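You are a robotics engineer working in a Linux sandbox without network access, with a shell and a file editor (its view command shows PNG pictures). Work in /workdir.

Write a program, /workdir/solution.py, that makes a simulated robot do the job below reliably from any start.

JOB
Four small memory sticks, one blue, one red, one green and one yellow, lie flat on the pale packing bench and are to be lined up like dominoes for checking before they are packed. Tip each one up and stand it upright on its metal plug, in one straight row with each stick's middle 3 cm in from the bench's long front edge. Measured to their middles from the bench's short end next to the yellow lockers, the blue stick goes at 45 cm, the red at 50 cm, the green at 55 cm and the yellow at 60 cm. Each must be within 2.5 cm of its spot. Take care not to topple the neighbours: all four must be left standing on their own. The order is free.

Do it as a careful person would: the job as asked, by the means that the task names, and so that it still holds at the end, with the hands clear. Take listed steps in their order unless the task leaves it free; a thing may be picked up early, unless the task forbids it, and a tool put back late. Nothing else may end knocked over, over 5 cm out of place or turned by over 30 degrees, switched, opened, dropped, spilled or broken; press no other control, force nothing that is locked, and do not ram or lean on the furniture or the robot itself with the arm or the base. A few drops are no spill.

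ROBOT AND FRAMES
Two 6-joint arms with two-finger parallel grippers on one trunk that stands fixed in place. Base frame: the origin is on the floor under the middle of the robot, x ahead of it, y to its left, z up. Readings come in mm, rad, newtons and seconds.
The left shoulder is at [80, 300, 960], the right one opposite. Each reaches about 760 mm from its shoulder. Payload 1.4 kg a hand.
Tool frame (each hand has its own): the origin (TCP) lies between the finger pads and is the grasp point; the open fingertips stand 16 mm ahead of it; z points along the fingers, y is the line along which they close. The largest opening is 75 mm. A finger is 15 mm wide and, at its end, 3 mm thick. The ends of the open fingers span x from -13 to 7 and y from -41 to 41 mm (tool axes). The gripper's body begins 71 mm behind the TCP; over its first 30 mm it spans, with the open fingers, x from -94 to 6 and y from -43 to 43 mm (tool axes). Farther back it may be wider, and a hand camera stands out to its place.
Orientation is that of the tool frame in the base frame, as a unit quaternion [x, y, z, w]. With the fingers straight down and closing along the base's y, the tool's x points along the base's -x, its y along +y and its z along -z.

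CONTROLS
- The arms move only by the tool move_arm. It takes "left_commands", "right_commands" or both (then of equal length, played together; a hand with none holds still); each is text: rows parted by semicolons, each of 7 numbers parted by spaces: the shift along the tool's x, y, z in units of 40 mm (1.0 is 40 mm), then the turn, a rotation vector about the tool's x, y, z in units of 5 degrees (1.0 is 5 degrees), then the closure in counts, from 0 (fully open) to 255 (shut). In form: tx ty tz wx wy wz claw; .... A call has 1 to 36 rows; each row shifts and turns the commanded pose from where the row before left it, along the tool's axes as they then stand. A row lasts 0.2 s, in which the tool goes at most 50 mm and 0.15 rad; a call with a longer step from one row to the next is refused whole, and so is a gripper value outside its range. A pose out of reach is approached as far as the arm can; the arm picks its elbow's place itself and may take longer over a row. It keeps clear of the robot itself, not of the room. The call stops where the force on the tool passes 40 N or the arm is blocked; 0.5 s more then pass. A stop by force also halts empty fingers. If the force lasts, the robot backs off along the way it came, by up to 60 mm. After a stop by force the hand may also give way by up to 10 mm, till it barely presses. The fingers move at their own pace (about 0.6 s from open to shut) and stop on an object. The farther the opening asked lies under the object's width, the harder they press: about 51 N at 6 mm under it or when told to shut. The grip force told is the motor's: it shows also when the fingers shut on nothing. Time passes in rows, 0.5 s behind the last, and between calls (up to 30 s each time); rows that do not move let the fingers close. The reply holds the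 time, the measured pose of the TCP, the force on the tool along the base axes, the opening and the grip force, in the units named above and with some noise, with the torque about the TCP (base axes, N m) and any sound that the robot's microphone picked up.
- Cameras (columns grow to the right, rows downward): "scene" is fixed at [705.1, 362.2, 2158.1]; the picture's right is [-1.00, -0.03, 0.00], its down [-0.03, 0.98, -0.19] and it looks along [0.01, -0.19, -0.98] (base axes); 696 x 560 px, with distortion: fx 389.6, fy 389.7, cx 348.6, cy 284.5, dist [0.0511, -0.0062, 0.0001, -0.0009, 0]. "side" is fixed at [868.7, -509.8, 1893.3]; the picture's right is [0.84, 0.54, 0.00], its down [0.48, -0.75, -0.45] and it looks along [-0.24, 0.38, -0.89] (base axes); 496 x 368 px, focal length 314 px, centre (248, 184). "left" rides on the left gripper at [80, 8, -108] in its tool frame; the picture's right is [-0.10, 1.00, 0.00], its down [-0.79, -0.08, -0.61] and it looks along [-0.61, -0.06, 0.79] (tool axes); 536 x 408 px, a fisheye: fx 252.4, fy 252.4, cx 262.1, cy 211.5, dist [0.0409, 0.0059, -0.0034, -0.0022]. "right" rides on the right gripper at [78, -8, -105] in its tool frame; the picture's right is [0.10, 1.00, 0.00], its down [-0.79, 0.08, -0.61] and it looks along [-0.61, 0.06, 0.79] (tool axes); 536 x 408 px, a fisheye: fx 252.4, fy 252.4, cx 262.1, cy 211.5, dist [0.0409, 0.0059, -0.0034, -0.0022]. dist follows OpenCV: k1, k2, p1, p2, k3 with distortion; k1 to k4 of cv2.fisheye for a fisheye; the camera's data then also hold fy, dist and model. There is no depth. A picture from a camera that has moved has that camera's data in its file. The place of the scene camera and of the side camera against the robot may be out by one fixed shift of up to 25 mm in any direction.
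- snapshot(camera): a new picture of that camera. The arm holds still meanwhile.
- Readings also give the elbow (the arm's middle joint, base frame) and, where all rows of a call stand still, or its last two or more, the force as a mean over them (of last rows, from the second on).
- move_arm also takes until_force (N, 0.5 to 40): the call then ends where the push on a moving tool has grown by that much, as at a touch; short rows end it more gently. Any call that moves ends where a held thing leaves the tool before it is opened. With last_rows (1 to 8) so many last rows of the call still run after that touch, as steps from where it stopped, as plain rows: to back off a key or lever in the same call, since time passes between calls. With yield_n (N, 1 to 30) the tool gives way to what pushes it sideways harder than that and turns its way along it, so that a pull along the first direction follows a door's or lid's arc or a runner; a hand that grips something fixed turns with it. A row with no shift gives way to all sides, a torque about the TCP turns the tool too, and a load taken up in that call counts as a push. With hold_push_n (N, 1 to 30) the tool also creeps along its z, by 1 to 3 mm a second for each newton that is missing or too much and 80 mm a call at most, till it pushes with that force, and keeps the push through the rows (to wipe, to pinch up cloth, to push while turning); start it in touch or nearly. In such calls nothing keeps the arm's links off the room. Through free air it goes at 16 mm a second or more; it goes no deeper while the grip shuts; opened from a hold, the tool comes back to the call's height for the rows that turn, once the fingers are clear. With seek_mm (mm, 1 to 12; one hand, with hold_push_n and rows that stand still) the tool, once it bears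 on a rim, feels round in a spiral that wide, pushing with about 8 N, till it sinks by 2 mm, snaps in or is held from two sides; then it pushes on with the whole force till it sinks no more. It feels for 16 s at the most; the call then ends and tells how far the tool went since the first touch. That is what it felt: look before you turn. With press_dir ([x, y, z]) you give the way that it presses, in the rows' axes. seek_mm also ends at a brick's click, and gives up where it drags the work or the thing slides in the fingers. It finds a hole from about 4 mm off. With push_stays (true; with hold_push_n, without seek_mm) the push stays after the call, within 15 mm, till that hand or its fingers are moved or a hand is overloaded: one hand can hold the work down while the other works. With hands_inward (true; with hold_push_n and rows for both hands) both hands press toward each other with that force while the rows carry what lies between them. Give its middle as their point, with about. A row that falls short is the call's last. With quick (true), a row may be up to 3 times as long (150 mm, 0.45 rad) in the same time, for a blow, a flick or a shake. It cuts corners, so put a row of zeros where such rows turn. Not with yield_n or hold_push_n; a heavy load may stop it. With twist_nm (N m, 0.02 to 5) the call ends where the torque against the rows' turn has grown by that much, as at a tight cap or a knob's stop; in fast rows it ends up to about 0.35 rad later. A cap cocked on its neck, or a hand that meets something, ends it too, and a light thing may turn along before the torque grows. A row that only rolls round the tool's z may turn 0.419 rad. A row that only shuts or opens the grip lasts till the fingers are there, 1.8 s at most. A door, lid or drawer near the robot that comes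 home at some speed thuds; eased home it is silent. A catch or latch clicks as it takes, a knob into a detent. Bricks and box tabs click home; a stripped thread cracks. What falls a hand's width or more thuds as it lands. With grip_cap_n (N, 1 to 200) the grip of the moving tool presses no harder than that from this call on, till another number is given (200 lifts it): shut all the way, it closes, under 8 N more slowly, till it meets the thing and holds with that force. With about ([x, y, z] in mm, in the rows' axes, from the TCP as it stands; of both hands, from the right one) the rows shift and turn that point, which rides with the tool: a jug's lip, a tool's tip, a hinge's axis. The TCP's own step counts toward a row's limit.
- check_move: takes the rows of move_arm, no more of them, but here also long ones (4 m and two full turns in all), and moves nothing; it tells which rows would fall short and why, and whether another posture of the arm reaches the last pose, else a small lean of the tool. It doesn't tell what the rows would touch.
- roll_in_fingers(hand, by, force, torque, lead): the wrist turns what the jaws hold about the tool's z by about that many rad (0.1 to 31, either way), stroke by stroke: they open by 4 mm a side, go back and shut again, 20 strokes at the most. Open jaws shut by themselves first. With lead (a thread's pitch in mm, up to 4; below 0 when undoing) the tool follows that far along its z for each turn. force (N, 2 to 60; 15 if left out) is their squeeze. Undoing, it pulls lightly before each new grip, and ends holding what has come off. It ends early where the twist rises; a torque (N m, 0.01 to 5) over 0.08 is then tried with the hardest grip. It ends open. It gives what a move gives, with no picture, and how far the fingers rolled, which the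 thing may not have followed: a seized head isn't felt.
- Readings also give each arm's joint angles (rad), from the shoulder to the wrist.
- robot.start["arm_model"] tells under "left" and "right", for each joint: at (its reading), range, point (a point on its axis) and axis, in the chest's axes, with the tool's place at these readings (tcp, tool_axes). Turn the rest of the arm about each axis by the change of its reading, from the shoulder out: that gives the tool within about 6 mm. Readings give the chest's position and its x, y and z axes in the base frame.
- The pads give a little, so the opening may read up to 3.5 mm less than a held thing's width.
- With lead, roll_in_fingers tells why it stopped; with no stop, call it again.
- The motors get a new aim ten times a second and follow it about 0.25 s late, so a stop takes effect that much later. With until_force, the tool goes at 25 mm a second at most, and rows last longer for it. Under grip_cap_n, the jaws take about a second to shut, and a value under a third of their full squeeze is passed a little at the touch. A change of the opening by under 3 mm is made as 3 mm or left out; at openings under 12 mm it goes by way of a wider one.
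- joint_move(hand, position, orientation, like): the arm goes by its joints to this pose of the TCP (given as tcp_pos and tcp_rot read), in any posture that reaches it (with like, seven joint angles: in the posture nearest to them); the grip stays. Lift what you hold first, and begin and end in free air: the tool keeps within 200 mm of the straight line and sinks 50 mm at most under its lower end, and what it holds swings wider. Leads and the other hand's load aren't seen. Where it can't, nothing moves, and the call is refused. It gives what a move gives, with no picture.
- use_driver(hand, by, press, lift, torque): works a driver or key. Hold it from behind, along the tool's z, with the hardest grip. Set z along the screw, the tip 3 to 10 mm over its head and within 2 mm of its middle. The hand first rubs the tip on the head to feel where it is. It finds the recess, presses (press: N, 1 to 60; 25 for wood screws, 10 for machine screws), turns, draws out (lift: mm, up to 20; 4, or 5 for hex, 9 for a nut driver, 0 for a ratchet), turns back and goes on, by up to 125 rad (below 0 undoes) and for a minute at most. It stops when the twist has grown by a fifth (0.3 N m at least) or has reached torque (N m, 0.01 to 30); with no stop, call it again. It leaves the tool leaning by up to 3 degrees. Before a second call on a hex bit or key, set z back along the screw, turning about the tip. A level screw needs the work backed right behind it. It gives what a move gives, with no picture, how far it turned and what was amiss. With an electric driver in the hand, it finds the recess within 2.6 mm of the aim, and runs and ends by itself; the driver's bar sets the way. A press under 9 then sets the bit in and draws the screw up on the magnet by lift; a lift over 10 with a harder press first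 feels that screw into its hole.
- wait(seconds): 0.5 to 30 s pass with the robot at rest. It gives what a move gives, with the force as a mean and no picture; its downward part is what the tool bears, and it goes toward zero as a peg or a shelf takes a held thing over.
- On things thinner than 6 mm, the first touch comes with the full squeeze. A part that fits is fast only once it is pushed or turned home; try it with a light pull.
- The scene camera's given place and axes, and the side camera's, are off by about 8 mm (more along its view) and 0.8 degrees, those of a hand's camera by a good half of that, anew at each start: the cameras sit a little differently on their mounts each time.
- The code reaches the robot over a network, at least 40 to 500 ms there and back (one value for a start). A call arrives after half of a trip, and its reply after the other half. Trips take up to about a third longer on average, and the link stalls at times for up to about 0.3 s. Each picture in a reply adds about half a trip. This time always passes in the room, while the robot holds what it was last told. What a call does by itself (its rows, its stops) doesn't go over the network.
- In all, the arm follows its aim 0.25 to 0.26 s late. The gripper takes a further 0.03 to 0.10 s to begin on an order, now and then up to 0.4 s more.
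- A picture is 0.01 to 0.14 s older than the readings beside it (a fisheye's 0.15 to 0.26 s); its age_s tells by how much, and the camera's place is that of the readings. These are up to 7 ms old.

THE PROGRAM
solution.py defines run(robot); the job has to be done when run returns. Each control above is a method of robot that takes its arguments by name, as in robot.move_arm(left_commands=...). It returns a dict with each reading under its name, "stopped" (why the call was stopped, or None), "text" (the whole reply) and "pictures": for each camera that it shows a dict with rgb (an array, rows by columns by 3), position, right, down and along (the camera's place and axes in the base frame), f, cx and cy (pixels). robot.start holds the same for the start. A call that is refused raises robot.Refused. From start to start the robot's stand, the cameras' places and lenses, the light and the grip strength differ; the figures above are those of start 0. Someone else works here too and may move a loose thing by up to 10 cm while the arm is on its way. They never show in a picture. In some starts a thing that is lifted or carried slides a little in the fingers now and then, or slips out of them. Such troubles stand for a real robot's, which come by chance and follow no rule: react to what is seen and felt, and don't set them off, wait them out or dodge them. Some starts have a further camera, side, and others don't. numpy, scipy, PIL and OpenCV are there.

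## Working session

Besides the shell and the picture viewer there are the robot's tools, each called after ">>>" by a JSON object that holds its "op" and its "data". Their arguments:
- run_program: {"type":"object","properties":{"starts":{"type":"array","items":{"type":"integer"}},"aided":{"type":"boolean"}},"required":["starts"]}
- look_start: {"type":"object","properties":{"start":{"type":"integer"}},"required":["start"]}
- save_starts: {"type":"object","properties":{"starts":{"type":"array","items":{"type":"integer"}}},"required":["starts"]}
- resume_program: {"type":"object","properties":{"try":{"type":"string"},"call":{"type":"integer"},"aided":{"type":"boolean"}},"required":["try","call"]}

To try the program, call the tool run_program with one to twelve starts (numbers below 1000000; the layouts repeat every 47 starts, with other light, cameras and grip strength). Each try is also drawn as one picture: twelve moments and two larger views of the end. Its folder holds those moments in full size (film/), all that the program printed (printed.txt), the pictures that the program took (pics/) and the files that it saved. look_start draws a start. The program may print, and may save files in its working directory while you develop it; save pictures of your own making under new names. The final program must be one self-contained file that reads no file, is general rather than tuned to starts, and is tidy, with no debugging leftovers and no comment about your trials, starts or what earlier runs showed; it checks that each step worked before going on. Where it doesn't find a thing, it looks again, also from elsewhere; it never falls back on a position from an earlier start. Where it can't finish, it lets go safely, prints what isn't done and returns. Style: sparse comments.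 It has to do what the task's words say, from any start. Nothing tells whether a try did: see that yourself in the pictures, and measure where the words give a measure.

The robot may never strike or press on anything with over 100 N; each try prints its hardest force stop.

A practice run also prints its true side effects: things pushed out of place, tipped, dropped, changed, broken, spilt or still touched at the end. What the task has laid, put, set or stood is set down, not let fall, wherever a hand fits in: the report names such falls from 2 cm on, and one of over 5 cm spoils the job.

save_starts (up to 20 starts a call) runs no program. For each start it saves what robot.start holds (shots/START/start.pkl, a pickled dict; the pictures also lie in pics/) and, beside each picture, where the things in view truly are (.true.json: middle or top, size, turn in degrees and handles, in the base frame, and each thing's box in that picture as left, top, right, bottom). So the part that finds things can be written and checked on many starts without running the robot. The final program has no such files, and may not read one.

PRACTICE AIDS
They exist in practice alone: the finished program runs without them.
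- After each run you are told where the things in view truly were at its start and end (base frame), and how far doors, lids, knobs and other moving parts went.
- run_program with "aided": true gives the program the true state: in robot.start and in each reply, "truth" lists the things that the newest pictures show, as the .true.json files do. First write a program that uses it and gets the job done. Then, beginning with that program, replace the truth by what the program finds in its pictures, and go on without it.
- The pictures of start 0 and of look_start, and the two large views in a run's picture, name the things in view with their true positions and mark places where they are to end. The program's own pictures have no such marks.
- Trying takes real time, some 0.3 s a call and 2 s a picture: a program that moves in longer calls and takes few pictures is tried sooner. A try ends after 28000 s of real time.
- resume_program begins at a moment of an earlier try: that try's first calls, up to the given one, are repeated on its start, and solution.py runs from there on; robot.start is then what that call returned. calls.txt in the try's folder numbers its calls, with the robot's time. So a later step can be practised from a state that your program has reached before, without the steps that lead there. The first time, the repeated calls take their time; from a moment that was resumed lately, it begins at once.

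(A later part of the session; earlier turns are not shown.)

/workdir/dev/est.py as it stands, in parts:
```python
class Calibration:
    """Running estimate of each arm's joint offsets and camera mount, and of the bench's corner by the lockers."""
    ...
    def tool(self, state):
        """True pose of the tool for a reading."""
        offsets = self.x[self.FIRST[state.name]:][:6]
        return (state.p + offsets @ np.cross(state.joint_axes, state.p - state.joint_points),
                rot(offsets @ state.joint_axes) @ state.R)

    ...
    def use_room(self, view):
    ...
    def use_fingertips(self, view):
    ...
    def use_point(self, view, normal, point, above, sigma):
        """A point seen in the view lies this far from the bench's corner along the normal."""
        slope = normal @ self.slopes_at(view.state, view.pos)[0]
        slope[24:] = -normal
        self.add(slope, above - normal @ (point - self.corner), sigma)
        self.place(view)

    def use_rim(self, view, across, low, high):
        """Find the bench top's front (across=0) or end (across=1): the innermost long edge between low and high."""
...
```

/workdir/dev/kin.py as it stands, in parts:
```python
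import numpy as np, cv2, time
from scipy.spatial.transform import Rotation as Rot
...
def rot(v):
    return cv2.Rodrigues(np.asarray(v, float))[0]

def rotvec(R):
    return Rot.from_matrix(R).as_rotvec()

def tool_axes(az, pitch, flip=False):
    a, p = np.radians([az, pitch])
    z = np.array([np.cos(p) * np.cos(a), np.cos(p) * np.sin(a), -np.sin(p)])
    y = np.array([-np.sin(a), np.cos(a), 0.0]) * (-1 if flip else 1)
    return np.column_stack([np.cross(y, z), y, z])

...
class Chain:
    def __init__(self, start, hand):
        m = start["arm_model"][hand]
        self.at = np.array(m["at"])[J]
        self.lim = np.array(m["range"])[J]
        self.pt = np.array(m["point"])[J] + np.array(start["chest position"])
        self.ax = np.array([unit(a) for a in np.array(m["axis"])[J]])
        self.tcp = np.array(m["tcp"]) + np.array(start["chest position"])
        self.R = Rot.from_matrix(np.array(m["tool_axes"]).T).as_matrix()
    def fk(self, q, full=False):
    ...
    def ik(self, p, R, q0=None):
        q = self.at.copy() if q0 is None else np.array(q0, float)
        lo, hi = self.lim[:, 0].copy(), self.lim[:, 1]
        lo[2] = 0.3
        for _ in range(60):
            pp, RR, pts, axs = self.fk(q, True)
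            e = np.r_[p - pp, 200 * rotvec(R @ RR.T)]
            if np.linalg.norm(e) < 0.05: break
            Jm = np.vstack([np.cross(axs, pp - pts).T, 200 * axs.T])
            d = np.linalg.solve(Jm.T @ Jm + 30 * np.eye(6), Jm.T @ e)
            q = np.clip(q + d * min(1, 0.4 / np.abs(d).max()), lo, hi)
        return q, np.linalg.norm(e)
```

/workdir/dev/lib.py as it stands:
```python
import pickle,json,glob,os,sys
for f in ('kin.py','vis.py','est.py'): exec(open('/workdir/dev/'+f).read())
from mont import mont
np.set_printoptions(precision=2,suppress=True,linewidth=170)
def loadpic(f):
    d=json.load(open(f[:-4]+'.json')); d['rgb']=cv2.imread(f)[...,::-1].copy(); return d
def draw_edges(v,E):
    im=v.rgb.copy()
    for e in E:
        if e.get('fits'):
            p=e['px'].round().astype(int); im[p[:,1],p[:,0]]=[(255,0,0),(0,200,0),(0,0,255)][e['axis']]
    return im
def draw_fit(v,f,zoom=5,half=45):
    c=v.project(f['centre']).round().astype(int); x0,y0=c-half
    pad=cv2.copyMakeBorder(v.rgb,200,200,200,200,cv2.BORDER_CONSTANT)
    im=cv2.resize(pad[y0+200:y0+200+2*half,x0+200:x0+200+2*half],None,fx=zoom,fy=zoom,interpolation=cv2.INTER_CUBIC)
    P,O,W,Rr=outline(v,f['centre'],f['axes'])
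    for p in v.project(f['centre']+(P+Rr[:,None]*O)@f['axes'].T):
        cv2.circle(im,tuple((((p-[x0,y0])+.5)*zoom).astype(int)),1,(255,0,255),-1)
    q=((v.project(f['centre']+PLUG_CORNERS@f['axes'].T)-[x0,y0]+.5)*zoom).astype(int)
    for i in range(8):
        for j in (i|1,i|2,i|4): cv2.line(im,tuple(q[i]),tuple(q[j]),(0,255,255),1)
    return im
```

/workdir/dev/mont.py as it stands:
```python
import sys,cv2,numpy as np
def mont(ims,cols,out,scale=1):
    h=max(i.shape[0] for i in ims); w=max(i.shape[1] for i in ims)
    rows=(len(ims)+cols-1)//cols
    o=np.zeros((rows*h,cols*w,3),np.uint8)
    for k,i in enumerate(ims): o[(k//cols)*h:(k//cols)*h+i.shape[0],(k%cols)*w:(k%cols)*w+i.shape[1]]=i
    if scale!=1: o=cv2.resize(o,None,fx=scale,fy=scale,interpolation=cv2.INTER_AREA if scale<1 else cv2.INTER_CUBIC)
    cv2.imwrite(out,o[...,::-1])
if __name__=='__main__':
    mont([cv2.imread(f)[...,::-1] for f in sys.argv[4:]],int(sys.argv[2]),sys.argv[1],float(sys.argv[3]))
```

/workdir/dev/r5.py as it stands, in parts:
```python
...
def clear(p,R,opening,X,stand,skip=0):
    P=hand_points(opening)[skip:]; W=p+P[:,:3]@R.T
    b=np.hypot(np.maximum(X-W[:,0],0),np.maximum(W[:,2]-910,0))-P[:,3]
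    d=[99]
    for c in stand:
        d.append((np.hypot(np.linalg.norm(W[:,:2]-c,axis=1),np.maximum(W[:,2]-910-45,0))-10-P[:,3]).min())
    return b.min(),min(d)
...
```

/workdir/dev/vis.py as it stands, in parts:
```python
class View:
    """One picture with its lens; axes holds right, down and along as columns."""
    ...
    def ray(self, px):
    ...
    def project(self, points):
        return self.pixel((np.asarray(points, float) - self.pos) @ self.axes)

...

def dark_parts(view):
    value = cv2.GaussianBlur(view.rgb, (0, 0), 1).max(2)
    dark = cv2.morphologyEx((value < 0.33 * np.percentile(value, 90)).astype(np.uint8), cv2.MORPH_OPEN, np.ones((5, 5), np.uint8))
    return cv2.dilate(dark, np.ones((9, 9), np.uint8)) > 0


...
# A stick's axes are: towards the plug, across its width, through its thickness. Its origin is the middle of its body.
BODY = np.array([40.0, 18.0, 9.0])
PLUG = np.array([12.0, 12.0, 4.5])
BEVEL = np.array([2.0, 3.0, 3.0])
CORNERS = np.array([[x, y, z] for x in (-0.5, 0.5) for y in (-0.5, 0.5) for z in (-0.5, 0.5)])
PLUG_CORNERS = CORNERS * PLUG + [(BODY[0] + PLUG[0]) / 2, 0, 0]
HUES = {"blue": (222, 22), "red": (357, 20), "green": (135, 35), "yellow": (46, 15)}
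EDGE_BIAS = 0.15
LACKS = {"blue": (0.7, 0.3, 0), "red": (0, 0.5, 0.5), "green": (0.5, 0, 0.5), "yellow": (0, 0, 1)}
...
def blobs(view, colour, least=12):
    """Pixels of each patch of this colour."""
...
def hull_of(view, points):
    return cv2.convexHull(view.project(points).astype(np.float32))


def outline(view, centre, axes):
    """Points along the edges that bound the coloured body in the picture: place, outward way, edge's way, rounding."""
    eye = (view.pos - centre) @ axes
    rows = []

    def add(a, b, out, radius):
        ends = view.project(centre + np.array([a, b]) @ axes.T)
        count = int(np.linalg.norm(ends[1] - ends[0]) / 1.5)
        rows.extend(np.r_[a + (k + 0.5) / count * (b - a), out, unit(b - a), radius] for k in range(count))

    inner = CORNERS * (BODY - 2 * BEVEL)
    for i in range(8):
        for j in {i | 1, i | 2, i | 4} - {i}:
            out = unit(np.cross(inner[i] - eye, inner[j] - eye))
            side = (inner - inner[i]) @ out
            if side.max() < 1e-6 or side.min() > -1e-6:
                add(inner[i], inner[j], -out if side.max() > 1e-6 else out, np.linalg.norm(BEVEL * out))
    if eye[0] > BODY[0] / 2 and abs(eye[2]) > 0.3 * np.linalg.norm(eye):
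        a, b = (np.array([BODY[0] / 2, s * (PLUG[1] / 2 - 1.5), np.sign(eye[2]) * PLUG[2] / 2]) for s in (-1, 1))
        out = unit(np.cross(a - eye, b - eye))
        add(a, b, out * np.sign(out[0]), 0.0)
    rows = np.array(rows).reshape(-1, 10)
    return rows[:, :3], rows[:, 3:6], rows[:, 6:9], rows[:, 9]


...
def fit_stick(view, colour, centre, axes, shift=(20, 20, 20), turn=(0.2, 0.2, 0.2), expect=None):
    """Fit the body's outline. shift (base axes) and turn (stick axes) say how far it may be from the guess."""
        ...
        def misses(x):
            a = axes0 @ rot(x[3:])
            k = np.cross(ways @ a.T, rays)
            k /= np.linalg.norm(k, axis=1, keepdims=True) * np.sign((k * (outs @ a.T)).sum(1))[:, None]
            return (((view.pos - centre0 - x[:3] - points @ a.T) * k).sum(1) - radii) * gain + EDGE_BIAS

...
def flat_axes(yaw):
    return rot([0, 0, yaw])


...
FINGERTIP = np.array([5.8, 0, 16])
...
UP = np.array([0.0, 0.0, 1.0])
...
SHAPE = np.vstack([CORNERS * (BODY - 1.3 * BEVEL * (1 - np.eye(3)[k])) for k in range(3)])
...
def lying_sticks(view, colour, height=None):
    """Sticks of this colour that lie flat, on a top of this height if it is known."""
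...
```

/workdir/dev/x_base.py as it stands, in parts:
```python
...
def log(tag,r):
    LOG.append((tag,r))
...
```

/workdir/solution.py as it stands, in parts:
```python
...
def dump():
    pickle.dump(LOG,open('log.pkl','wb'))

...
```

```bash
cd /workdir/dev; df -h /workdir | tail -1; python - <<'E'
import re
s=open('vis.py').read()
s=s.replace("BODY = np.array([40.0, 18.0, 9.0])","BODY = np.array([39.7, 18.0, 9.0])")
s=s.replace("PLUG = np.array([12.0, 12.0, 4.5])","PLUG = np.array([12.3, 12.0, 4.5])")
s=s.replace("BEVEL = np.array([2.0, 3.0, 3.0])","BEVEL = np.array([1.7, 2.7, 3.5])")
s=s.replace("EDGE_BIAS = 0.15",'EDGE_BIAS = {"blue": 0.18, "red": 0.22, "green": 0.13, "yellow": 0.12}')
s=s.replace("gain + EDGE_BIAS","gain + EDGE_BIAS[colour]")
s=s.replace("np.sign(eye[2]) * PLUG[2] / 2])","np.sign(eye[2])])")
s+='''

def find_near(view, colour, centre, axes, reach=25, turns=(0,)):
    """Shift and turn the expected body across the line of sight until it best covers its colour."""
    worth = np.where(dark_parts(view, grow=1), 0, -1).astype(np.float32)
    for blob in blobs(view, colour):
        worth[blob[:, 1].astype(int), blob[:, 0].astype(int)] = 1
    distance = np.linalg.norm(centre - view.pos)
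    sight, middle = (centre - view.pos) / distance, view.project(centre)
    half, span = int(30 * view.focal[0] / distance), int(reach * view.focal[0] / distance)
    x, y = np.round(middle).astype(int)
    if not (0 <= x < worth.shape[1] and 0 <= y < worth.shape[0]):
        return None
    edge = half + span
    patch = np.pad(worth, edge)[y:y + 2 * edge + 1, x:x + 2 * edge + 1]
    best = (0.2, None)
    for turn in turns:
        turned = rot(sight * turn) @ axes
        shape = np.zeros((2 * half + 1,) * 2, np.float32)
        cv2.fillConvexPoly(shape, (hull_of(view, centre + SHAPE @ turned.T) - [x - half, y - half]).round().astype(np.int32), 1)
        rows, cols = np.ogrid[-span:span + 1, -span:span + 1]
        score = cv2.matchTemplate(patch, shape, cv2.TM_CCORR) / shape.sum() - 0.1 * np.hypot(rows, cols) / span - 0.05 * abs(turn)
        r, c = np.unravel_index(score.argmax(), score.shape)
        if score[r, c] > best[0]:
            best = (score[r, c], (view.pos + view.axes @ view.ray(middle + [c - span, r - span]) * distance, turned))
    return best[1]
'''
s=s.replace('''def dark_parts(view):
    value = cv2.GaussianBlur(view.rgb, (0, 0), 1).max(2)
    dark = cv2.morphologyEx((value < 0.33 * np.percentile(value, 90)).astype(np.uint8), cv2.MORPH_OPEN, np.ones((5, 5), np.uint8))
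    return cv2.dilate(dark, np.ones((9, 9), np.uint8)) > 0''','''def dark_parts(view, grow=4):
    value = cv2.GaussianBlur(view.rgb, (0, 0), 1).max(2)
    dark = cv2.morphologyEx((value < 0.33 * np.percentile(value, 90)).astype(np.uint8), cv2.MORPH_OPEN, np.ones((5, 5), np.uint8))
    return cv2.dilate(dark, np.ones((2 * grow + 1,) * 2, np.uint8)) > 0''')
open('vis.py','w').write(s)
k=open('kin.py').read().replace("import numpy as np, cv2, time","import numpy as np, cv2, time, itertools\nfrom types import SimpleNamespace")
open('kin.py','w').write(k)
E
cat > arm.py <<'E'


class Trouble(Exception):
    pass


def between(a, b, step=28.0, turn=0.1):
    """Poses from a to b, starting and ending gently."""
    shift, spin = b[0] - a[0], rotvec(b[1] @ a[1].T)
    count = max(1, int(np.ceil(np.pi / 2 * max(np.linalg.norm(shift) / step, np.linalg.norm(spin) / turn))))
    return [(a[0] + s * shift, rot(s * spin) @ a[1]) for s in (1 - np.cos(np.pi * np.arange(1, count + 1) / count)) / 2]


def angle_between(a, b):
    return np.linalg.norm(rotvec(a @ b.T))


def ride(pose, local):
    return pose[0] + pose[1] @ local[0], pose[1] @ local[1]


def within(pose, thing):
    return pose[1].T @ (thing[0] - pose[0]), pose[1].T @ thing[1]


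def holder(thing, local):
    R = thing[1] @ local[1].T
    return thing[0] - R @ local[0], R


def backed(pose, by):
    return pose[0] - by * pose[1][:, 2], pose[1]


def raised(pose, by):
    return pose[0] + by * UP, pose[1]


class Arm:
    """One arm, driven by true poses of its tool."""

    def __init__(self, robot, name, calibration):
        self.robot, self.name, self.calibration = robot, name, calibration
        self.chain = Chain(robot.start, name)
        self.read(robot.start)
        self.aim = self.state.p, self.state.R
        self.opening, self.mount = WIDEST, None
        self.colour = self.held = None

    def state_at(self, q):
        p, R, points, axes = self.chain.fk(q, True)
        return SimpleNamespace(name=self.name, q=q, p=p, R=R, joint_points=points, joint_axes=axes)

    def read(self, reply):
        self.state = self.state_at(np.array(reply[self.name + "_joint angles"])[J])
        self.state.p = np.array(reply[self.name + "_tcp_pos"], float)
        self.state.R = Rot.from_quat(reply[self.name + "_tcp_rot"]).as_matrix()
        self.state.width = reply[self.name + "_gripper_width"]
        self.state.force = np.array(reply[self.name + "_force"])  #D

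    @property
    def pose(self):
        return self.calibration.tool(self.state)

    def reading_for(self, pose):
        """The reading that goes with this true pose, and the room left to the joints' limits (below 0: out of reach)."""
        q, reading = self.chain.at, pose
        for _ in range(3):
            q, miss = self.chain.ik(*reading, q)
            state = self.state_at(q)
            p, R = self.calibration.tool(state)
            reading = pose[0] + state.p - p, state.R @ R.T @ pose[1]
        return reading, self.chain.room(q) if miss < 1 else -miss / 100

    def play(self, path):
        """Send the aim along these readings, bent where need be to stay in reach."""
        q, rows = self.state.q, []
        for pose in path:
            q, miss = self.chain.ik(*pose, q)
            pose = pose if miss < 0.5 else self.chain.fk(q)
            parts = int(1 + max(np.linalg.norm(pose[0] - self.aim[0]) / 45, angle_between(pose[1], self.aim[1]) / 0.14))
            shift, spin = (pose[0] - self.aim[0]) / parts, rotvec(self.aim[1].T @ pose[1]) / parts
            for _ in range(parts):
                rows.append(np.r_[self.aim[1].T @ shift / 40, np.degrees(spin) / 5])
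                self.aim = self.aim[0] + shift, self.aim[1] @ rot(spin)
        claw = round(255 * (1 - self.opening / WIDEST))
        for first in range(0, len(rows), 36):
            text = ";".join(" ".join(f"{v:.5f}" for v in row) + f" {claw}" for row in rows[first:first + 36])
            reply = self.robot.move_arm(**{self.name + "_commands": text})
            self.read(reply)
            if reply["stopped"] or "out of reach" in reply["text"]:
                self.aim = self.state.p, self.state.R
                raise Trouble(f"the {self.name} arm was held up ({reply['stopped'] or 'out of reach'})")

    def go(self, *poses, close=None, step=28.0):
        """Pass through these true poses; with close, keep correcting until the last is met within so many mm."""
        readings = [self.reading_for(pose)[0] for pose in poses]
        goal = readings[-1]
        if len(poses) > 1 or np.linalg.norm(goal[0] - self.state.p) > 20 or angle_between(goal[1], self.state.R) > 0.1:
            self.play([pose for a, b in zip([self.aim] + readings, readings) for pose in between(a, b, step)])
            tries = 5 if close else 0
        else:
            tries = 6 if close else 1
        for _ in range(tries):
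            if close and np.linalg.norm(goal[0] - self.state.p) < close and angle_between(goal[1], self.state.R) < close / 130:
                break
            self.play(between(self.aim, (self.aim[0] + goal[0] - self.state.p, goal[1] @ self.state.R.T @ self.aim[1]), 8))
        note(f"   {self.name} go", self.pose[0], "miss", self.state.p - goal[0], np.degrees(rotvec(self.state.R @ goal[1].T)), "tries", _ if tries else 0)  #D

    def nudge(self, shift):
        self.play(between(self.aim, (self.aim[0] + shift, self.aim[1]), 10))

    def grip(self, opening):
        self.opening = opening
        self.play([self.aim] * 2)
        return self.state.width

    def snapshot(self):
        """A picture taken while the arm stands still."""
        for attempt in range(5):
            if attempt or self.mount is None:
                self.read(self.robot.wait(seconds=1.5 if self.mount is None else 0.5))
            view = View(self.robot.snapshot(camera=self.name)["pictures"][self.name])
            mount = within((self.state.p, self.state.R), (view.pos, view.axes))
            self.mount = self.mount or mount
            if np.linalg.norm(mount[0] - self.mount[0]) < 0.6:
                break
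            note("   moving", mount[0] - self.mount[0])  #D
        view.state, view.mount = self.state, mount
        return view
E
python - <<'E'
k=open('/workdir/dev/kin.py').read()
k=k.replace("        self.lim = np.array(m[\"range\"])[J]\n","        self.lim = np.array(m[\"range\"])[J] + [0.02, -0.02]\n        self.lim[2, 0] = 0.25\n")
k=k.replace("        lo, hi = self.lim[:, 0].copy(), self.lim[:, 1]\n        lo[2] = 0.3\n","        lo, hi = self.lim.T\n")
k+='''    def room(self, q):
        return np.minimum(q - self.lim[:, 0], self.lim[:, 1] - q).min()
WIDEST = 75.0
'''
open('/workdir/dev/kin.py','w').write(k)
E
cat > job.py <<'E'


SPOTS = {"yellow": 600.0, "green": 550.0, "red": 500.0, "blue": 450.0}
INSET = 30.0
FOOT = BODY[0] / 2 + PLUG[0]
STICK_CORNERS = np.vstack([CORNERS * BODY, PLUG_CORNERS])
UPRIGHT = np.column_stack([-UP, [1, 0, 0], [0, -1, 0]])
SURVEY = "survey"


def hand_shape(opening):
    """Balls (x, y, z, radius in the tool frame) that stand for fingers, gripper, wrist and camera."""
    balls = [[x, side * (opening / 2 + out * (3 + back / 4)), 16 - back, 0]
             for back in (0, 7, 14, 22, 32, 44, 58, 72, 87) for x in np.linspace(7, -1 - back, 2 + back // 10)
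             for side in (-1, 1) for out in (0, 1)]
    balls += [[x, y, z, 8] for x in np.linspace(-86, -2, 6) for y in (-35, -12, 12, 35) for z in (-79, -93)]
    balls += [[-44, 0, z, r] for z, r in ((-115, 38), (-140, 40), (-166, 50), (-200, 50))]
    balls += [[x, 0, -108, r] for x, r in ((20, 12), (40, 12), (60, 12), (80, 20))]
    return np.array(balls, float)


def edge_grip(pitch):
    """The tool in a lying stick's axes when it takes the stick by its narrow sides, from over the plug."""
    z = np.array([-np.cos(pitch), 0, -np.sin(pitch)])
    R = np.column_stack([np.cross([0, -1, 0], z), [0, -1, 0], z])
    return np.array([13, 0, -3.5]) - R @ FINGERTIP, R


def face_grip(slant=np.radians(50)):
    """The tool in a stick's axes when it takes the stick by its broad faces, from the side of the tail."""
    z = np.array([np.cos(slant), np.sin(slant), 0])
    R = np.column_stack([np.cross([0, 0, -1], z), [0, 0, -1], z])
    return np.array([-1, 4, 0]) - R @ FINGERTIP, R


class Job:
    def __init__(self, robot):
        self.robot = robot
        self.calibration = Calibration()
        self.left, self.right = (Arm(robot, name, self.calibration) for name in ("left", "right"))
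        self.bench_known = False
        self.sticks = {}

    @property
    def corner(self):
        return self.calibration.corner

    def look(self, arm):
        view = arm.snapshot()
        self.calibration.use_room(view)
        if self.bench_known:
            rims = [self.calibration.use_rim(view, k, self.corner[k] - 30, self.corner[k] + 30) for k in (0, 1)]
            note(f"  look {arm.name} rims", rims, "corner", self.corner)  #D
        keep(view)  #D
        return view

    def spot_lying(self, view, colours):
        """Note the sticks that lie on the bench in this view; they also tell the bench's height."""
        found = {}
        for colour in colours:
            fits = lying_sticks(view, colour, self.corner[2] if self.bench_known else None)
            fits = [fit for fit in fits if fit["centre"][1] < view.pos[1] + 350]
            if fits:
                fit = max(fits, key=lambda fit: fit["share"] - 5 * fit["badness"])
                found[colour] = fit["centre"] - view.pos, fit
        for offset, fit in found.values():
            self.calibration.use_point(view, UP, view.pos + offset, BODY[2] / 2, 0.7 + 2 * np.sqrt(fit["cov"][2, 2]))
        for colour, (offset, fit) in found.items():
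            self.sticks[colour] = view.pos + offset, fit["axes"]
            note(f"  {colour} lies", self.sticks[colour][0] - self.corner, "yaw %.1f share %.2f" % (np.degrees(np.arctan2(fit["axes"][1, 0], fit["axes"][0, 0])) % 360, fit["share"]))  #D
        return found

    def spot_near(self, view, colour, expected, shift, turn, reach=20, turns=(0,)):
        start = find_near(view, colour, *expected, reach, turns)
        fit = start and fit_stick(view, colour, *start, shift=np.full(3, shift), turn=turn, expect=expected)
        note(f"  {colour} near:", fit and (expected[1].T @ (fit["centre"] - expected[0]), np.degrees(rotvec(expected[1].T @ fit["axes"])), fit["count"], round(fit["share"], 2)))  #D
        keep_fit(view, fit or dict(centre=expected[0], axes=expected[1]))  #D
        return (fit["centre"], fit["axes"]) if fit and fit["share"] > 0.5 and fit["count"] > 20 else None

    def clearance(self, pose, opening, ignore=None, held=None):
        """Least gap from a hand in this pose, and what it holds, to the bench and the sticks on it."""
        balls = hand_shape(opening)
        if held is not None:
            balls = np.vstack([balls, np.column_stack([held[0] + STICK_CORNERS @ held[1].T, np.zeros(len(STICK_CORNERS))])])
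        at = pose[0] + balls[:, :3] @ pose[1].T
        outside = [(self.corner - at) * [1, 1, -1]]
        outside += [np.abs((at - centre) @ axes - [PLUG[0] / 2, 0, 0]) - (BODY + [PLUG[0], 0, 0]) / 2
                    for colour, (centre, axes) in self.sticks.items() if colour != ignore]
        outside = np.array(outside)
        return (np.linalg.norm(np.maximum(outside, 0), axis=2) + np.minimum(outside.max(2), 0) - balls[:, 3]).min()

    def travel(self, arm, goal, close=None):
        """Go to the goal by the lowest way that keeps clear."""
        start, opening = arm.pose, max(arm.state.width, arm.opening)

        def gap(poses):
            return min(self.clearance(pose, opening, held=arm.held) for a, b in zip([start] + poses, poses) for pose in between(a, b, 15, 0.1))

        needed = min(15, min(self.clearance(pose, opening, held=arm.held) for pose in (start, goal)) - 2)
        ways = [[goal], [(start[0], goal[1]), goal], [(goal[0], start[1]), goal]]
        ways += [[raised(start, lift), raised(goal, lift), goal] for lift in (15, 35, 70, 120)]
        way = next((way for way in ways if gap(way) >= needed), None)
        note(f"  travel {arm.name} way", [way is w for w in ways].index(True) if way else None, "needed %.0f" % needed)  #D
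        if way is None:
            raise Trouble(f"the {arm.name} hand has no clear way")
        arm.go(*way, close=close)

    def over(self, x, y, z, heading, pitch):
        return self.corner + [x, y, z], tool_axes(heading, pitch)

    def survey(self):
        """Find the bench and the sticks, and learn how each arm's readings are off."""
        for arm in (self.right, self.left):
            p, R = arm.pose
            arm.go((p + 100 * UP, R), (p * [1, 1, 0] + 1070 * UP, tool_axes(0, 60)))
        p = self.right.pose[0]
        for y in (p[1] + 60, p[1] + 200, p[1] - 80):
            self.right.go((np.array([p[0] + 30, y, p[2]]), tool_axes(0, 55)))
            view = self.look(self.right)
            self.calibration.use_fingertips(view)
            if len(self.spot_lying(view, SPOTS)) >= 2:
                nearest = np.min([centre for centre, _ in self.sticks.values()], 0)
                if all([self.calibration.use_rim(view, k, nearest[k] - 250, nearest[k] - 15) for k in (0, 1)]):
                    break
        else:
            raise Trouble("the bench's corner and the sticks were not found")
        self.bench_known = True
        self.travel(self.right, self.over(30, 170, 95, 10, 55))
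        view = self.look(self.right)
        self.calibration.use_fingertips(view)
        self.spot_lying(view, SPOTS)
        self.travel(self.right, self.over(-20, 60, 110, 0, 55))
        for place in ((10, 560, 130, 0, 55), (30, 520, 60, 0, 42), (30, 330, 120, -55, 45)):
            self.travel(self.left, self.over(*place))
            view = self.look(self.left)
            self.calibration.use_fingertips(view)
        self.spot_lying(view, SPOTS)
        self.park_left()

    def park_left(self):
        self.travel(self.left, self.over(-30, 450, 110, -35, 35))

    def grasp_pose(self, colour):
        for pitch in (58, 54, 50, 46):
            pose = ride(self.sticks[colour], edge_grip(np.radians(pitch)))
            if self.right.reading_for(pose)[1] > 0.15:
                return pose
        raise Trouble(f"the {colour} stick is out of reach")

    def pick(self, colour):
        arm = self.right
        arm.opening = 42
        self.travel(arm, backed(self.grasp_pose(colour), 50))
        stages = [20, 0]
        for _ in range(12):
            before = self.sticks[colour]
            if not self.spot_lying(self.look(arm), [colour]):
                raise Trouble(f"the {colour} stick is no longer in view")
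            if np.linalg.norm(self.sticks[colour][0] - before[0]) > 10 or angle_between(self.sticks[colour][1], before[1]) > 0.2:
                arm.go(raised(arm.pose, 30))
                self.travel(arm, backed(self.grasp_pose(colour), 50))
                stages = [20, 0]
            elif stages:
                arm.go(backed(self.grasp_pose(colour), stages.pop(0)), close=1.5, step=10)
            else:
                break
        else:
            raise Trouble(f"the {colour} stick would not stay put")
        note("  grasp off", within(arm.pose, self.grasp_pose(colour))[0])  #D
        held = within(arm.pose, self.sticks[colour])
        width = arm.grip(0)
        note("  width", width)  #D
        if abs(width - BODY[1] + 1.5) > 3.5:
            raise Trouble(f"the grip on the {colour} stick failed")
        del self.sticks[colour]
        arm.colour, arm.held = colour, (held[0] * [1, 0, 1], held[1])
        arm.go(raised(arm.pose, 25), step=10)
        self.check_hold(arm)

    def check_hold(self, arm):
        """See how the stick sits in the hand now."""
        view = self.look(arm)
        turn = (0.03, 0.06, 0.06) if arm is self.right else (0.01, 0.05, 0.03)
        seen = arm.state.width > 4 and self.spot_near(view, arm.colour, ride(arm.pose, arm.held), 8, turn, reach=12)
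        if not seen:
            raise Trouble(f"the {arm.colour} stick has left the {arm.name} hand")
        arm.held = within(arm.pose, seen)
        note(f"  held {arm.name}", within(seen, arm.pose)[0], "width", arm.state.width)  #D
        return view

    def meeting_pose(self):
        """A low pose for the stick in which both hands reach it with room to spare."""
        def ease(stick):
            giver, taker = holder(stick, self.right.held), ride(stick, face_grip())
            gap = min(self.clearance(giver, 40, held=self.right.held), self.clearance(taker, 31), self.clearance(backed(taker, 45), 31))
            if gap < 8:
                return gap - 100
            return min(gap, 50 * min(self.right.reading_for(giver)[1], self.left.reading_for(taker)[1]))

        choices = [(self.corner + [60, y, 40], flat_axes(np.pi + np.radians(heading)) @ rot([0, np.radians(dip), 0]) @ rot([np.radians(roll), 0, 0]))
                   for y, heading, dip, roll in itertools.product((280, 320), (45, 55, 65), (20, 28), (-8, -18))]
        best = max(choices, key=ease)
        note("  meeting", best[0] - self.corner, best[1][:, 0], "ease %.1f" % ease(best))  #D
        if ease(best) < 0:
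            raise Trouble("the hands cannot meet")
        return best

    def hand_over(self):
        giver, taker, colour = self.right, self.left, self.right.colour
        self.travel(giver, holder(self.meeting_pose(), giver.held), close=3)
        self.check_hold(giver)
        stick = ride(giver.pose, giver.held)
        taker.opening = 31
        self.travel(taker, backed(ride(stick, face_grip()), 50))
        for back in (22, 0, None):
            stick = self.spot_near(self.look(taker), colour, stick, 5, (0.01, 0.08, 0.01))
            if not stick:
                raise Trouble(f"the left hand does not see the {colour} stick")
            if back is not None:
                taker.go(backed(ride(stick, face_grip()), back), close=1.5, step=10)
        note("  grasp off", within(taker.pose, ride(stick, face_grip()))[0])  #D
        self.look(giver)  #D
        held = within(taker.pose, stick)
        width = taker.grip(0)
        note("  width", width)  #D
        if abs(width - BODY[2] + 1.5) > 3:
            raise Trouble(f"the left hand's grip on the {colour} stick failed")
        taker.colour, taker.held = colour, (held[0] * [1, 0, 1], held[1])
        giver.grip(42)
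        giver.colour = giver.held = None
        giver.go(backed(giver.pose, 55), step=12)
        self.check_hold(taker)
        self.spot_near(self.look(giver), colour, ride(taker.pose, taker.held), 8, (0.02, 0.02, 0.2))  #D

    def set_down(self):
        arm, colour = self.left, self.left.colour

        def standing(height):
            return holder((self.corner + [INSET, SPOTS[colour], FOOT + height], UPRIGHT), arm.held)

        self.travel(self.right, self.over(40, 200, 70, 60, 50))
        self.travel(arm, standing(18))
        self.travel(self.right, self.over(60, SPOTS[colour] - 190, 70, 75, 35) if SPOTS[colour] < 520 else self.over(60, 340, 70, 75, 35))
        for height in (12, 8):
            self.check_hold(arm)
            arm.go(standing(height), close=1.5, step=8)
        self.check_hold(arm)
        stick = ride(arm.pose, arm.held)
        note("  tilt", np.degrees(rotvec(stick[1] @ UPRIGHT.T)), "at", stick[0] - self.corner - FOOT * UP)  #D
        self.spot_near(self.look(self.right), colour, stick, 8, (0.02, 0.02, 0.2))  #D
        heights = []
        for k in range(22):
            arm.nudge(-1.2 * UP)
            heights.append(arm.state.p[2])
            note("   down", ride(arm.pose, arm.held)[0] - self.corner - FOOT * UP, arm.state.p - arm.aim[0], arm.state.force)  #D
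            if k % 3 == 2: self.look(arm)  #D
            if len(heights) > 5 and heights[-5] - heights[-1] < 1.2 or ride(arm.pose, arm.held)[0][2] - self.corner[2] - FOOT < -7:
                break
        self.check_hold(arm)
        stick = ride(arm.pose, arm.held)
        note("  tilt", np.degrees(rotvec(stick[1] @ UPRIGHT.T)), "at", stick[0] - self.corner - FOOT * UP)  #D
        before = arm.state.p  #D
        arm.grip(34)
        note("  sprang", arm.state.p - before)  #D
        arm.colour = arm.held = None
        self.sticks[colour] = stick
        self.spot_near(self.look(arm), colour, stick, 8, (0.05, 0.1, 0.02))  #D
        arm.go(backed(arm.pose, 60), step=10)
        seen = self.spot_near(self.look(arm), colour, (stick[0], UPRIGHT), 8, (0.1, 0.02, 0.02))
        if not seen:
            raise Trouble(f"the {colour} stick did not stay standing")
        self.sticks[colour] = seen
        note("  stands", seen[0] - self.corner - FOOT * UP)  #D
        self.travel(self.right, self.over(20, 200, 90, 20, 55))
        self.park_left()

    def run(self):
        self.survey()
        for colour in SPOTS:
            note("==", colour)  #D
            self.pick(colour)
            self.hand_over()
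            self.set_down()


def run(robot):
    Job(robot).run()
E
cat > dbg.py <<'E'


import pickle, traceback, copy
np.set_printoptions(precision=1, suppress=True, linewidth=200)
CALLS, VIEWS, FITS = [], [], []
def note(*a):
    print(len(CALLS), *a)
def keep(view):
    view.call = len(CALLS)
    VIEWS.append(dict(call=len(CALLS), state=dict(vars(view.state)), mount=view.mount, pos=view.pos, axes=view.axes, x=JOB[0].calibration.x.copy()))
def keep_fit(view, fit):
    FITS.append(dict(call=view.call, pos=view.pos, cam=view.axes, centre=fit["centre"], axes=fit["axes"]))
class Spy:
    def __init__(self, robot):
        self.robot, self.start, self.Refused = robot, robot.start, robot.Refused
    def __getattr__(self, name):
        def call(**kw):
            r = getattr(self.robot, name)(**kw)
            CALLS.append((name, kw, {k: ({c: {a: b for a, b in p.items() if a != "rgb"} for c, p in v.items()} if k == "pictures" else v) for k, v in r.items()}))
            if r.get("stopped"): print(len(CALLS), "STOPPED", r["stopped"])
            for line in r["text"].split("\n"):
                if any(w in line for w in ("sound", "heard", "thud", "left the", "slip")): print(len(CALLS), "TEXT", line)
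            return r
        return call
JOB = []
_init = Job.__init__
def _new(self, robot):
    JOB.append(self); _init(self, robot)
Job.__init__ = _new
_run = run
def run(robot):
    try:
        _run(Spy(robot))
    except Exception:
        print(traceback.format_exc())
    print("calib", np.degrees(JOB[0].calibration.x[:6]), np.degrees(JOB[0].calibration.x[12:18]), JOB[0].corner)
    pickle.dump(dict(calls=CALLS, views=VIEWS, fits=FITS, start={k: v for k, v in robot.start.items() if k != "pictures"}), open("log.pkl", "wb"))
E
cat > build.sh <<'E'
cd /workdir/dev; cat kin.py vis.py est.py arm.py job.py dbg.py > ../solution.py; python -m pyflakes ../solution.py 2>/dev/null; python -c "import ast;ast.parse(open('../solution.py').read())"
E
sh build.sh
```

```text
/dev/vda        252G  1.8G   80G   3% /
```

>>> {"op": "run_program", "data": {"starts": [0], "aided": true}}

```text
start 0: the program ran to its end; ended at 54 s after 48 calls; force stops 0; side effects: printer3 stick is still touched; picture: runs/006_start0/film.png
truly, at the start (base frame, mm): yellow memory stick middle [534.0, -151.0, 914.0], turned 110.0 degrees; packing bench top top [780.0, 200.0, 910.0], turned 90.0 degrees; green memory stick middle [534.0, -201.0, 914.0], turned 110.0 degrees; red memory stick middle [534.0, -251.0, 914.0], turned 110.0 degrees; blue memory stick middle [534.0, -301.0, 914.0], turned 110.0 degrees; marker pen middle [600.0, 450.0, 919.0], turned 90.0 degrees; packing list middle [650.0, 650.0, 910.0], its own corners [[761.0, 585.0, 910.0], [748.0, 733.0, 910.0], [539.0, 715.0, 911.0], [552.0, 567.0, 911.0]], 100% lying open
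truly, at the end (base frame, mm): yellow memory stick middle [532.0, -150.0, 931.0], turned 110.0 degrees; packing bench top top [780.0, 200.0, 910.0], turned 90.0 degrees; green memory stick middle [534.0, -201.0, 914.0], turned 110.0 degrees; red memory stick middle [534.0, -251.0, 914.0], turned 110.0 degrees; blue memory stick middle [534.0, -301.0, 914.0], turned 110.0 degrees; marker pen middle [600.0, 450.0, 919.0], turned 90.0 degrees
 0 needed 15
16    left go [ 512.9  -63.1 1033.5] miss [1.1 2.1 4. ] [-0.2 -0.5  0.8] tries 0
17   look left rims [True, True] corner [ 479.7 -395.8  910.4]
17   yellow lies [ 61.5 240.8   2.3] yaw 200.2 share 0.95
17   green lies [ 59.6 193.2   4.1] yaw 200.9 share 1.00
17   red lies [ 58.9 144.3   4.6] yaw 200.3 share 1.00
17   blue lies [62.9 81.1 -0.6] yaw 200.0 share 1.00
17   travel left way 0 needed 15
18    left go [ 449.6   48.4 1015.8] miss [-0.1 -3.6 -3.9] [ 0.7  0.5 -0.6] tries 0
18 == yellow
18   travel right way 0 needed 15
19    right go [ 498.3 -174.7  967.9] miss [-2.6 -2.6  0.5] [0.2 0.2 0.1] tries 0
20   look right rims [True, True] corner [ 480.5 -396.5  908.8]
20   yellow lies [ 65.2 251.5   3.6] yaw 200.0 share 1.00
21    right go [ 496.8 -174.4  993.8] miss [-1.  -0.7 -3.6] [-0.   0.2 -0. ] tries 0
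21   travel right way 0 needed 15
22    right go [ 504.5 -161.2  973.6] miss [-0.7 -1.3  5.6] [ 0.2 -0.4  0.1] tries 0
23   look right rims [True, True] corner [ 480.7 -397.   908.5]
23   yellow lies [ 62.3 250.6   2.6] yaw 200.0 share 1.00
29    right go [ 516.3 -155.8  938.7] miss [-1.1  0.  -2.5] [-0.4  0.6  0. ] tries 4
30   look right rims [True, True] corner [ 482.2 -394.7  906.9]
30   yellow lies [ 65.8 252.7   4.5] yaw 199.7 share 1.00
36    right go [ 535.3 -147.1  925.9] miss [2.8 0.5 1.3] [ 0.3 -0.6  0.1] tries 4
37   look right rims [True, True] corner [ 483.9 -393.3  904.9]
37   yellow lies [ 62.7 251.1   4.5] yaw 200.0 share 0.94
37   grasp off [ 5.  -0.6 -2.1]
38   width 17.1
39    right go [ 533.7 -146.2  940.2] miss [-1.6 -0.3 -8.4] [-0.1  0.8  0. ] tries 0
40    moving [-0.1 -0.4 -0.7]
42    moving [-0.1 -0.3 -0.7]
44    moving [-0.  -0.3 -0.7]
46    moving [-0.1 -0.3 -0.6]
48    moving [-0.1 -0.3 -0.7]
48   look right rims [True, True] corner [ 485.  -391.6  903.9]
48   yellow near: None
Traceback (most recent call last):
  File "solution.py", line 979, in run
    _run(Spy(robot))
    ~~~~^^^^^^^^^^^^
  File "solution.py", line 946, in run
    Job(robot).run()
    ~~~~~~~~~~~~~~^^
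  File "solution.py", line 940, in run
    self.pick(colour)
    ~~~~~~~~~^^^^^^^^
  File "solution.py", line 837, in pick
    self.check_hold(arm)
    ~~~~~~~~~~~~~~~^^^^^
  File "solution.py", line 845, in check_hold
    raise Trouble(f"the {arm.colour} stick has left the {arm.name} hand")
<run_path>.Trouble: the yellow stick has left the right hand

calib [ 1.  -0.1  0.7 -1.8  0.2  0.5] [-0.8  1.7 -0.1 -0.7 -2.   0.3] [ 485.  -391.6  903.9]
```

```bash
cd /workdir; head -32 runs/006_start0/printed.txt; P=runs/006_start0/pics; ls $P | grep png | tr '\n' ' '; python dev/mont.py m1.png 3 1 $P/020_right.png $P/023_right.png $P/030_right.png $P/037_right.png $P/040_right.png $P/017_left.png
```

```text
1    right go [ 397.7 -298.5 1068.1] miss [ 1.1  1.1 -1.9] [0.1 0.8 0.3] tries 0
2    left go [ 398.6  300.9 1068.6] miss [ 0.9 -0.3 -1.4] [ 0.1  0.7 -0.1] tries 0
3    right go [ 426.7 -239.2 1067.9] miss [-1.  -0.7 -0.2] [0.4 0.3 0.2] tries 0
5   yellow lies [ 541.2 -149.     7.2] yaw 199.5 share 1.00
5   green lies [ 545.8 -197.4    4.1] yaw 200.0 share 1.00
5   red lies [ 546.  -247.4    3.9] yaw 200.0 share 1.00
5   blue lies [ 547.  -297.8    3.1] yaw 199.8 share 1.00
5   travel right way 0 needed 15
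6    right go [ 509.  -226.6 1006.7] miss [-3.4  0.6  1.4] [ 0.1  0.2 -0.2] tries 0
7   look right rims [True, True] corner [ 485.8 -396.9  909. ]
7   yellow lies [ 60.2 247.4   5.5] yaw 199.9 share 1.00
7   green lies [ 61.8 198.3   4.8] yaw 200.2 share 1.00
7   red lies [ 62.3 148.6   4.4] yaw 199.9 share 1.00
7   blue lies [62.5 98.8  4. ] yaw 199.7 share 1.00
7   travel right way 0 needed 15
8    right go [ 468.6 -335.5 1017.8] miss [ 3.2  0.8 -1.5] [-0.1 -0.1 -0.1] tries 0
8   travel left way 0 needed 15
9    left go [ 493.5  165.5 1041.8] miss [-1.9  1.9  2.5] [ 0.2  0.2 -0.2] tries 0
11   look left rims [True, False] corner [ 482.1 -395.   908.2]
11   travel left way 0 needed 15
12    left go [512.8 125.1 967.3] miss [ 0.9  0.1 -0.9] [0.3 0.5 0.1] tries 0
13    moving [1.1 0.9 0.5]
15   look left rims [True, False] corner [ 481.7 -395.1  909.4]
15   travel left way 0 needed 15
16    left go [ 512.9  -63.1 1033.5] miss [1.1 2.1 4. ] [-0.2 -0.5  0.8] tries 0
17   look left rims [True, True] corner [ 479.7 -395.8  910.4]
17   yellow lies [ 61.5 240.8   2.3] yaw 200.2 share 0.95
17   green lies [ 59.6 193.2   4.1] yaw 200.9 share 1.00
17   red lies [ 58.9 144.3   4.6] yaw 200.3 share 1.00
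17   blue lies [62.9 81.1 -0.6] yaw 200.0 share 1.00
17   travel left way 0 needed 15
18    left go [ 449.6   48.4 1015.8] miss [-0.1 -3.6 -3.9] [ 0.7  0.5 -0.6] tries 0
000_left.png 000_right.png 000_scene.png 000_side.png 006_right.png 009_right.png 014_left.png 016_left.png 019_left.png 021_left.png 025_right.png 028_right.png 036_right.png 044_right.png 048_right.png 050_right.png 052_right.png 055_right.png 057_right.png [ WARN:0@0.010] global loadsave.cpp:275 findDecoder imread_('runs/006_start0/pics/020_right.png'): can't open/read file: check file path/integrity
Traceback (most recent call last):
  File "/workdir/dev/mont.py", line 10, in <module>
    mont([cv2.imread(f)[...,::-1] for f in sys.argv[4:]],int(sys.argv[2]),sys.argv[1],float(sys.argv[3]))
          ~~~~~~~~~~~~~^^^^^^^^^^
TypeError: 'NoneType' object is not subscriptable
```

View /workdir/m1.png

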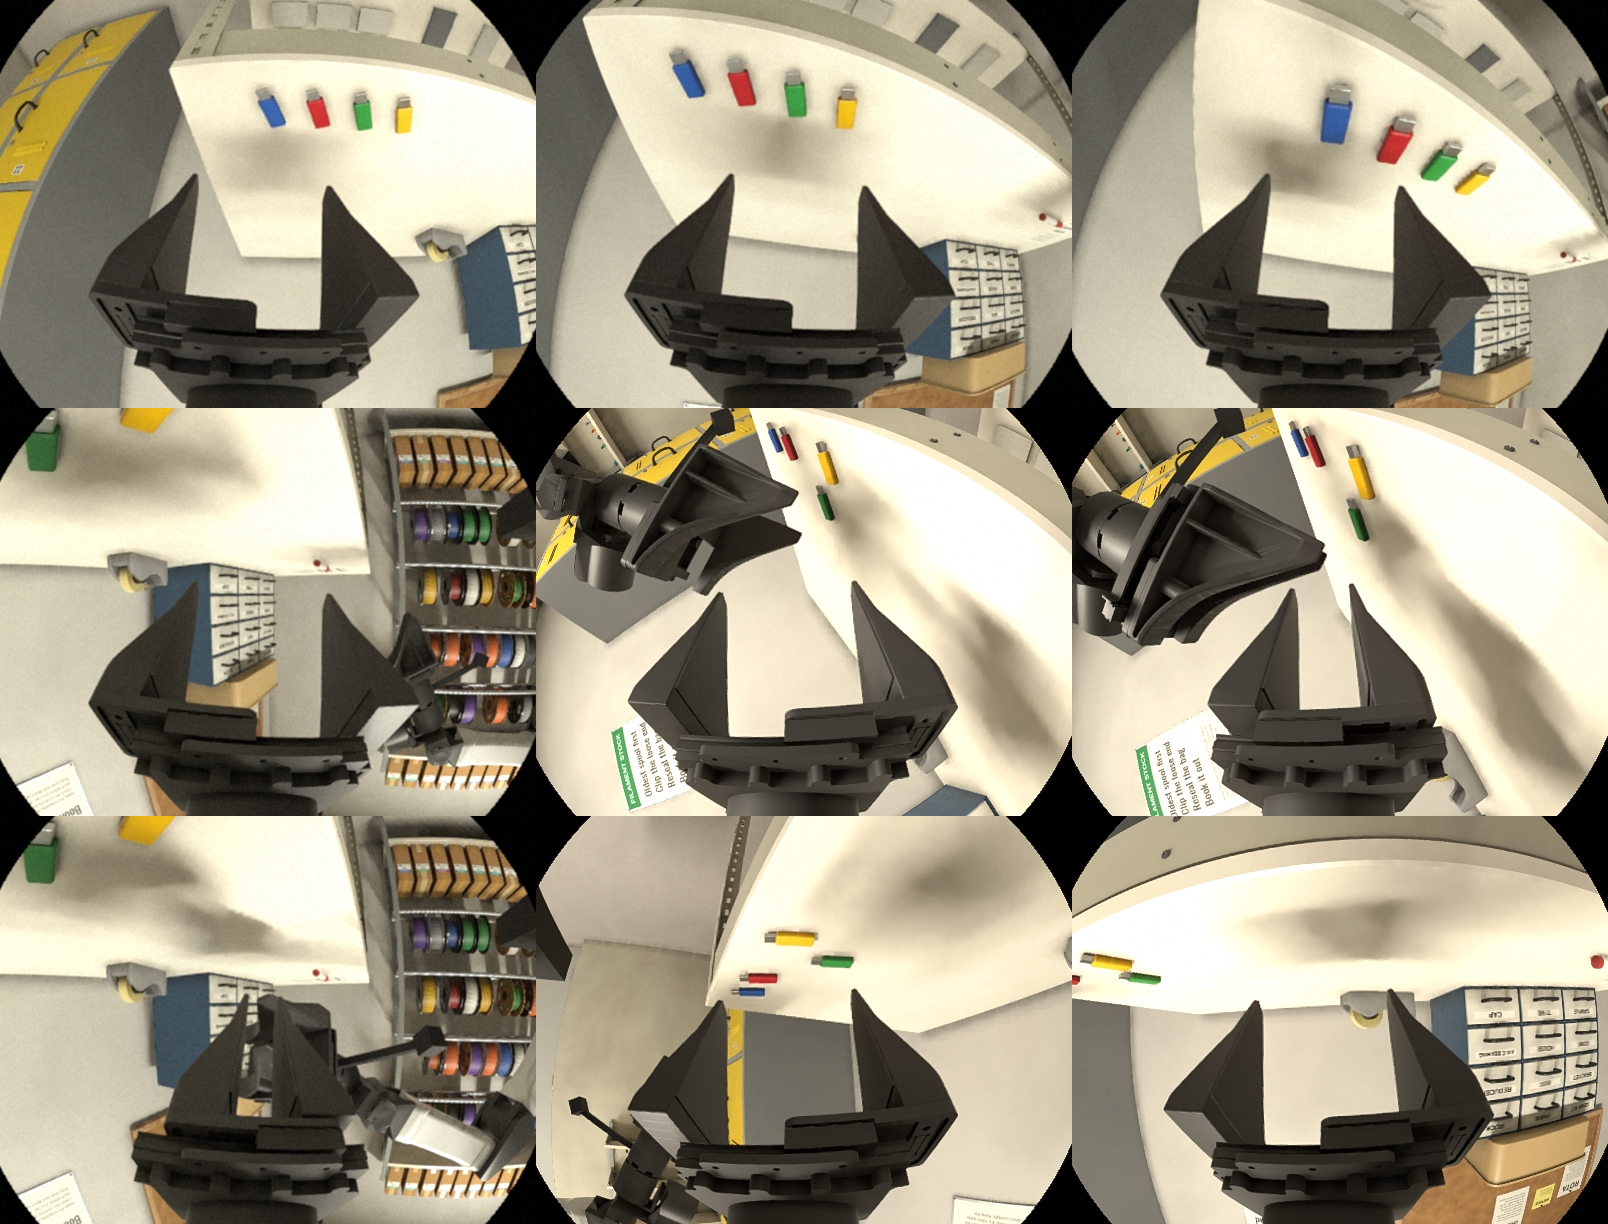

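```bash
cd /workdir/dev; sed -i "s/('kin.py','vis.py','est.py')/('kin.py','vis.py','est.py','arm.py','job.py')/" lib.py; cat >> lib.py <<'E'
def note(*a): print(*a)
def keep(v): pass
def keep_fit(v,f): pass
def load_run(name):
    d=glob.glob(f'/workdir/runs/{name}*')[0]; L=pickle.load(open(d+'/log.pkl','rb'))
    files=[f for f in sorted(glob.glob(d+'/pics/*.png'),key=lambda f:int(os.path.basename(f).split('_')[0])) if not os.path.basename(f).startswith('000')]
    snaps=[i+1 for i,c in enumerate(L['calls']) if c[0]=='snapshot']; L['file']=dict(zip(snaps,files)); L['dir']=d
    L['V']={v['call']:v for v in L['views']}
    T={t['name']:t for t in L['start'].get('truth',[])}
    if 'packing bench top' in T: b=T['packing bench top']['top']; L['C0']=np.array([b[0]-300,b[1]-600,910.])
    return L
def view_of(L,call):
    v=View(loadpic(L['file'][call])); w=L['V'].get(call)
    if w: v.state=SimpleNamespace(**w['state']); v.mount=w['mount']; v.pos=w['pos']; v.axes=w['axes']; v.x=w['x']
    return v
def truth_at(L,call,name):
    return [t for t in L['calls'][call-1][2].get('truth',[]) if name in t['name']]
E
cat > show.py <<'E'
from lib import *
L=load_run(sys.argv[1]); ims=[]; mode=sys.argv[2]
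for c in map(int,sys.argv[3:]):
    v=view_of(L,c)
    if mode=='full': ims.append(v.rgb)
    elif mode=='crop': ims.append(cv2.resize(v.rgb[60:290,140:400],None,fx=1.5,fy=1.5,interpolation=cv2.INTER_CUBIC))
    else:
        for f in L['fits']:
            if f['call']==c: v.pos,v.axes=f['pos'],f['cam']; ims.append(draw_fit(v,f,3,60))
mont(ims,3 if mode=='full' else 4,'../m1.png')
E
python show.py 006 crop 23 30 37 48
```

```text
(no output)
```

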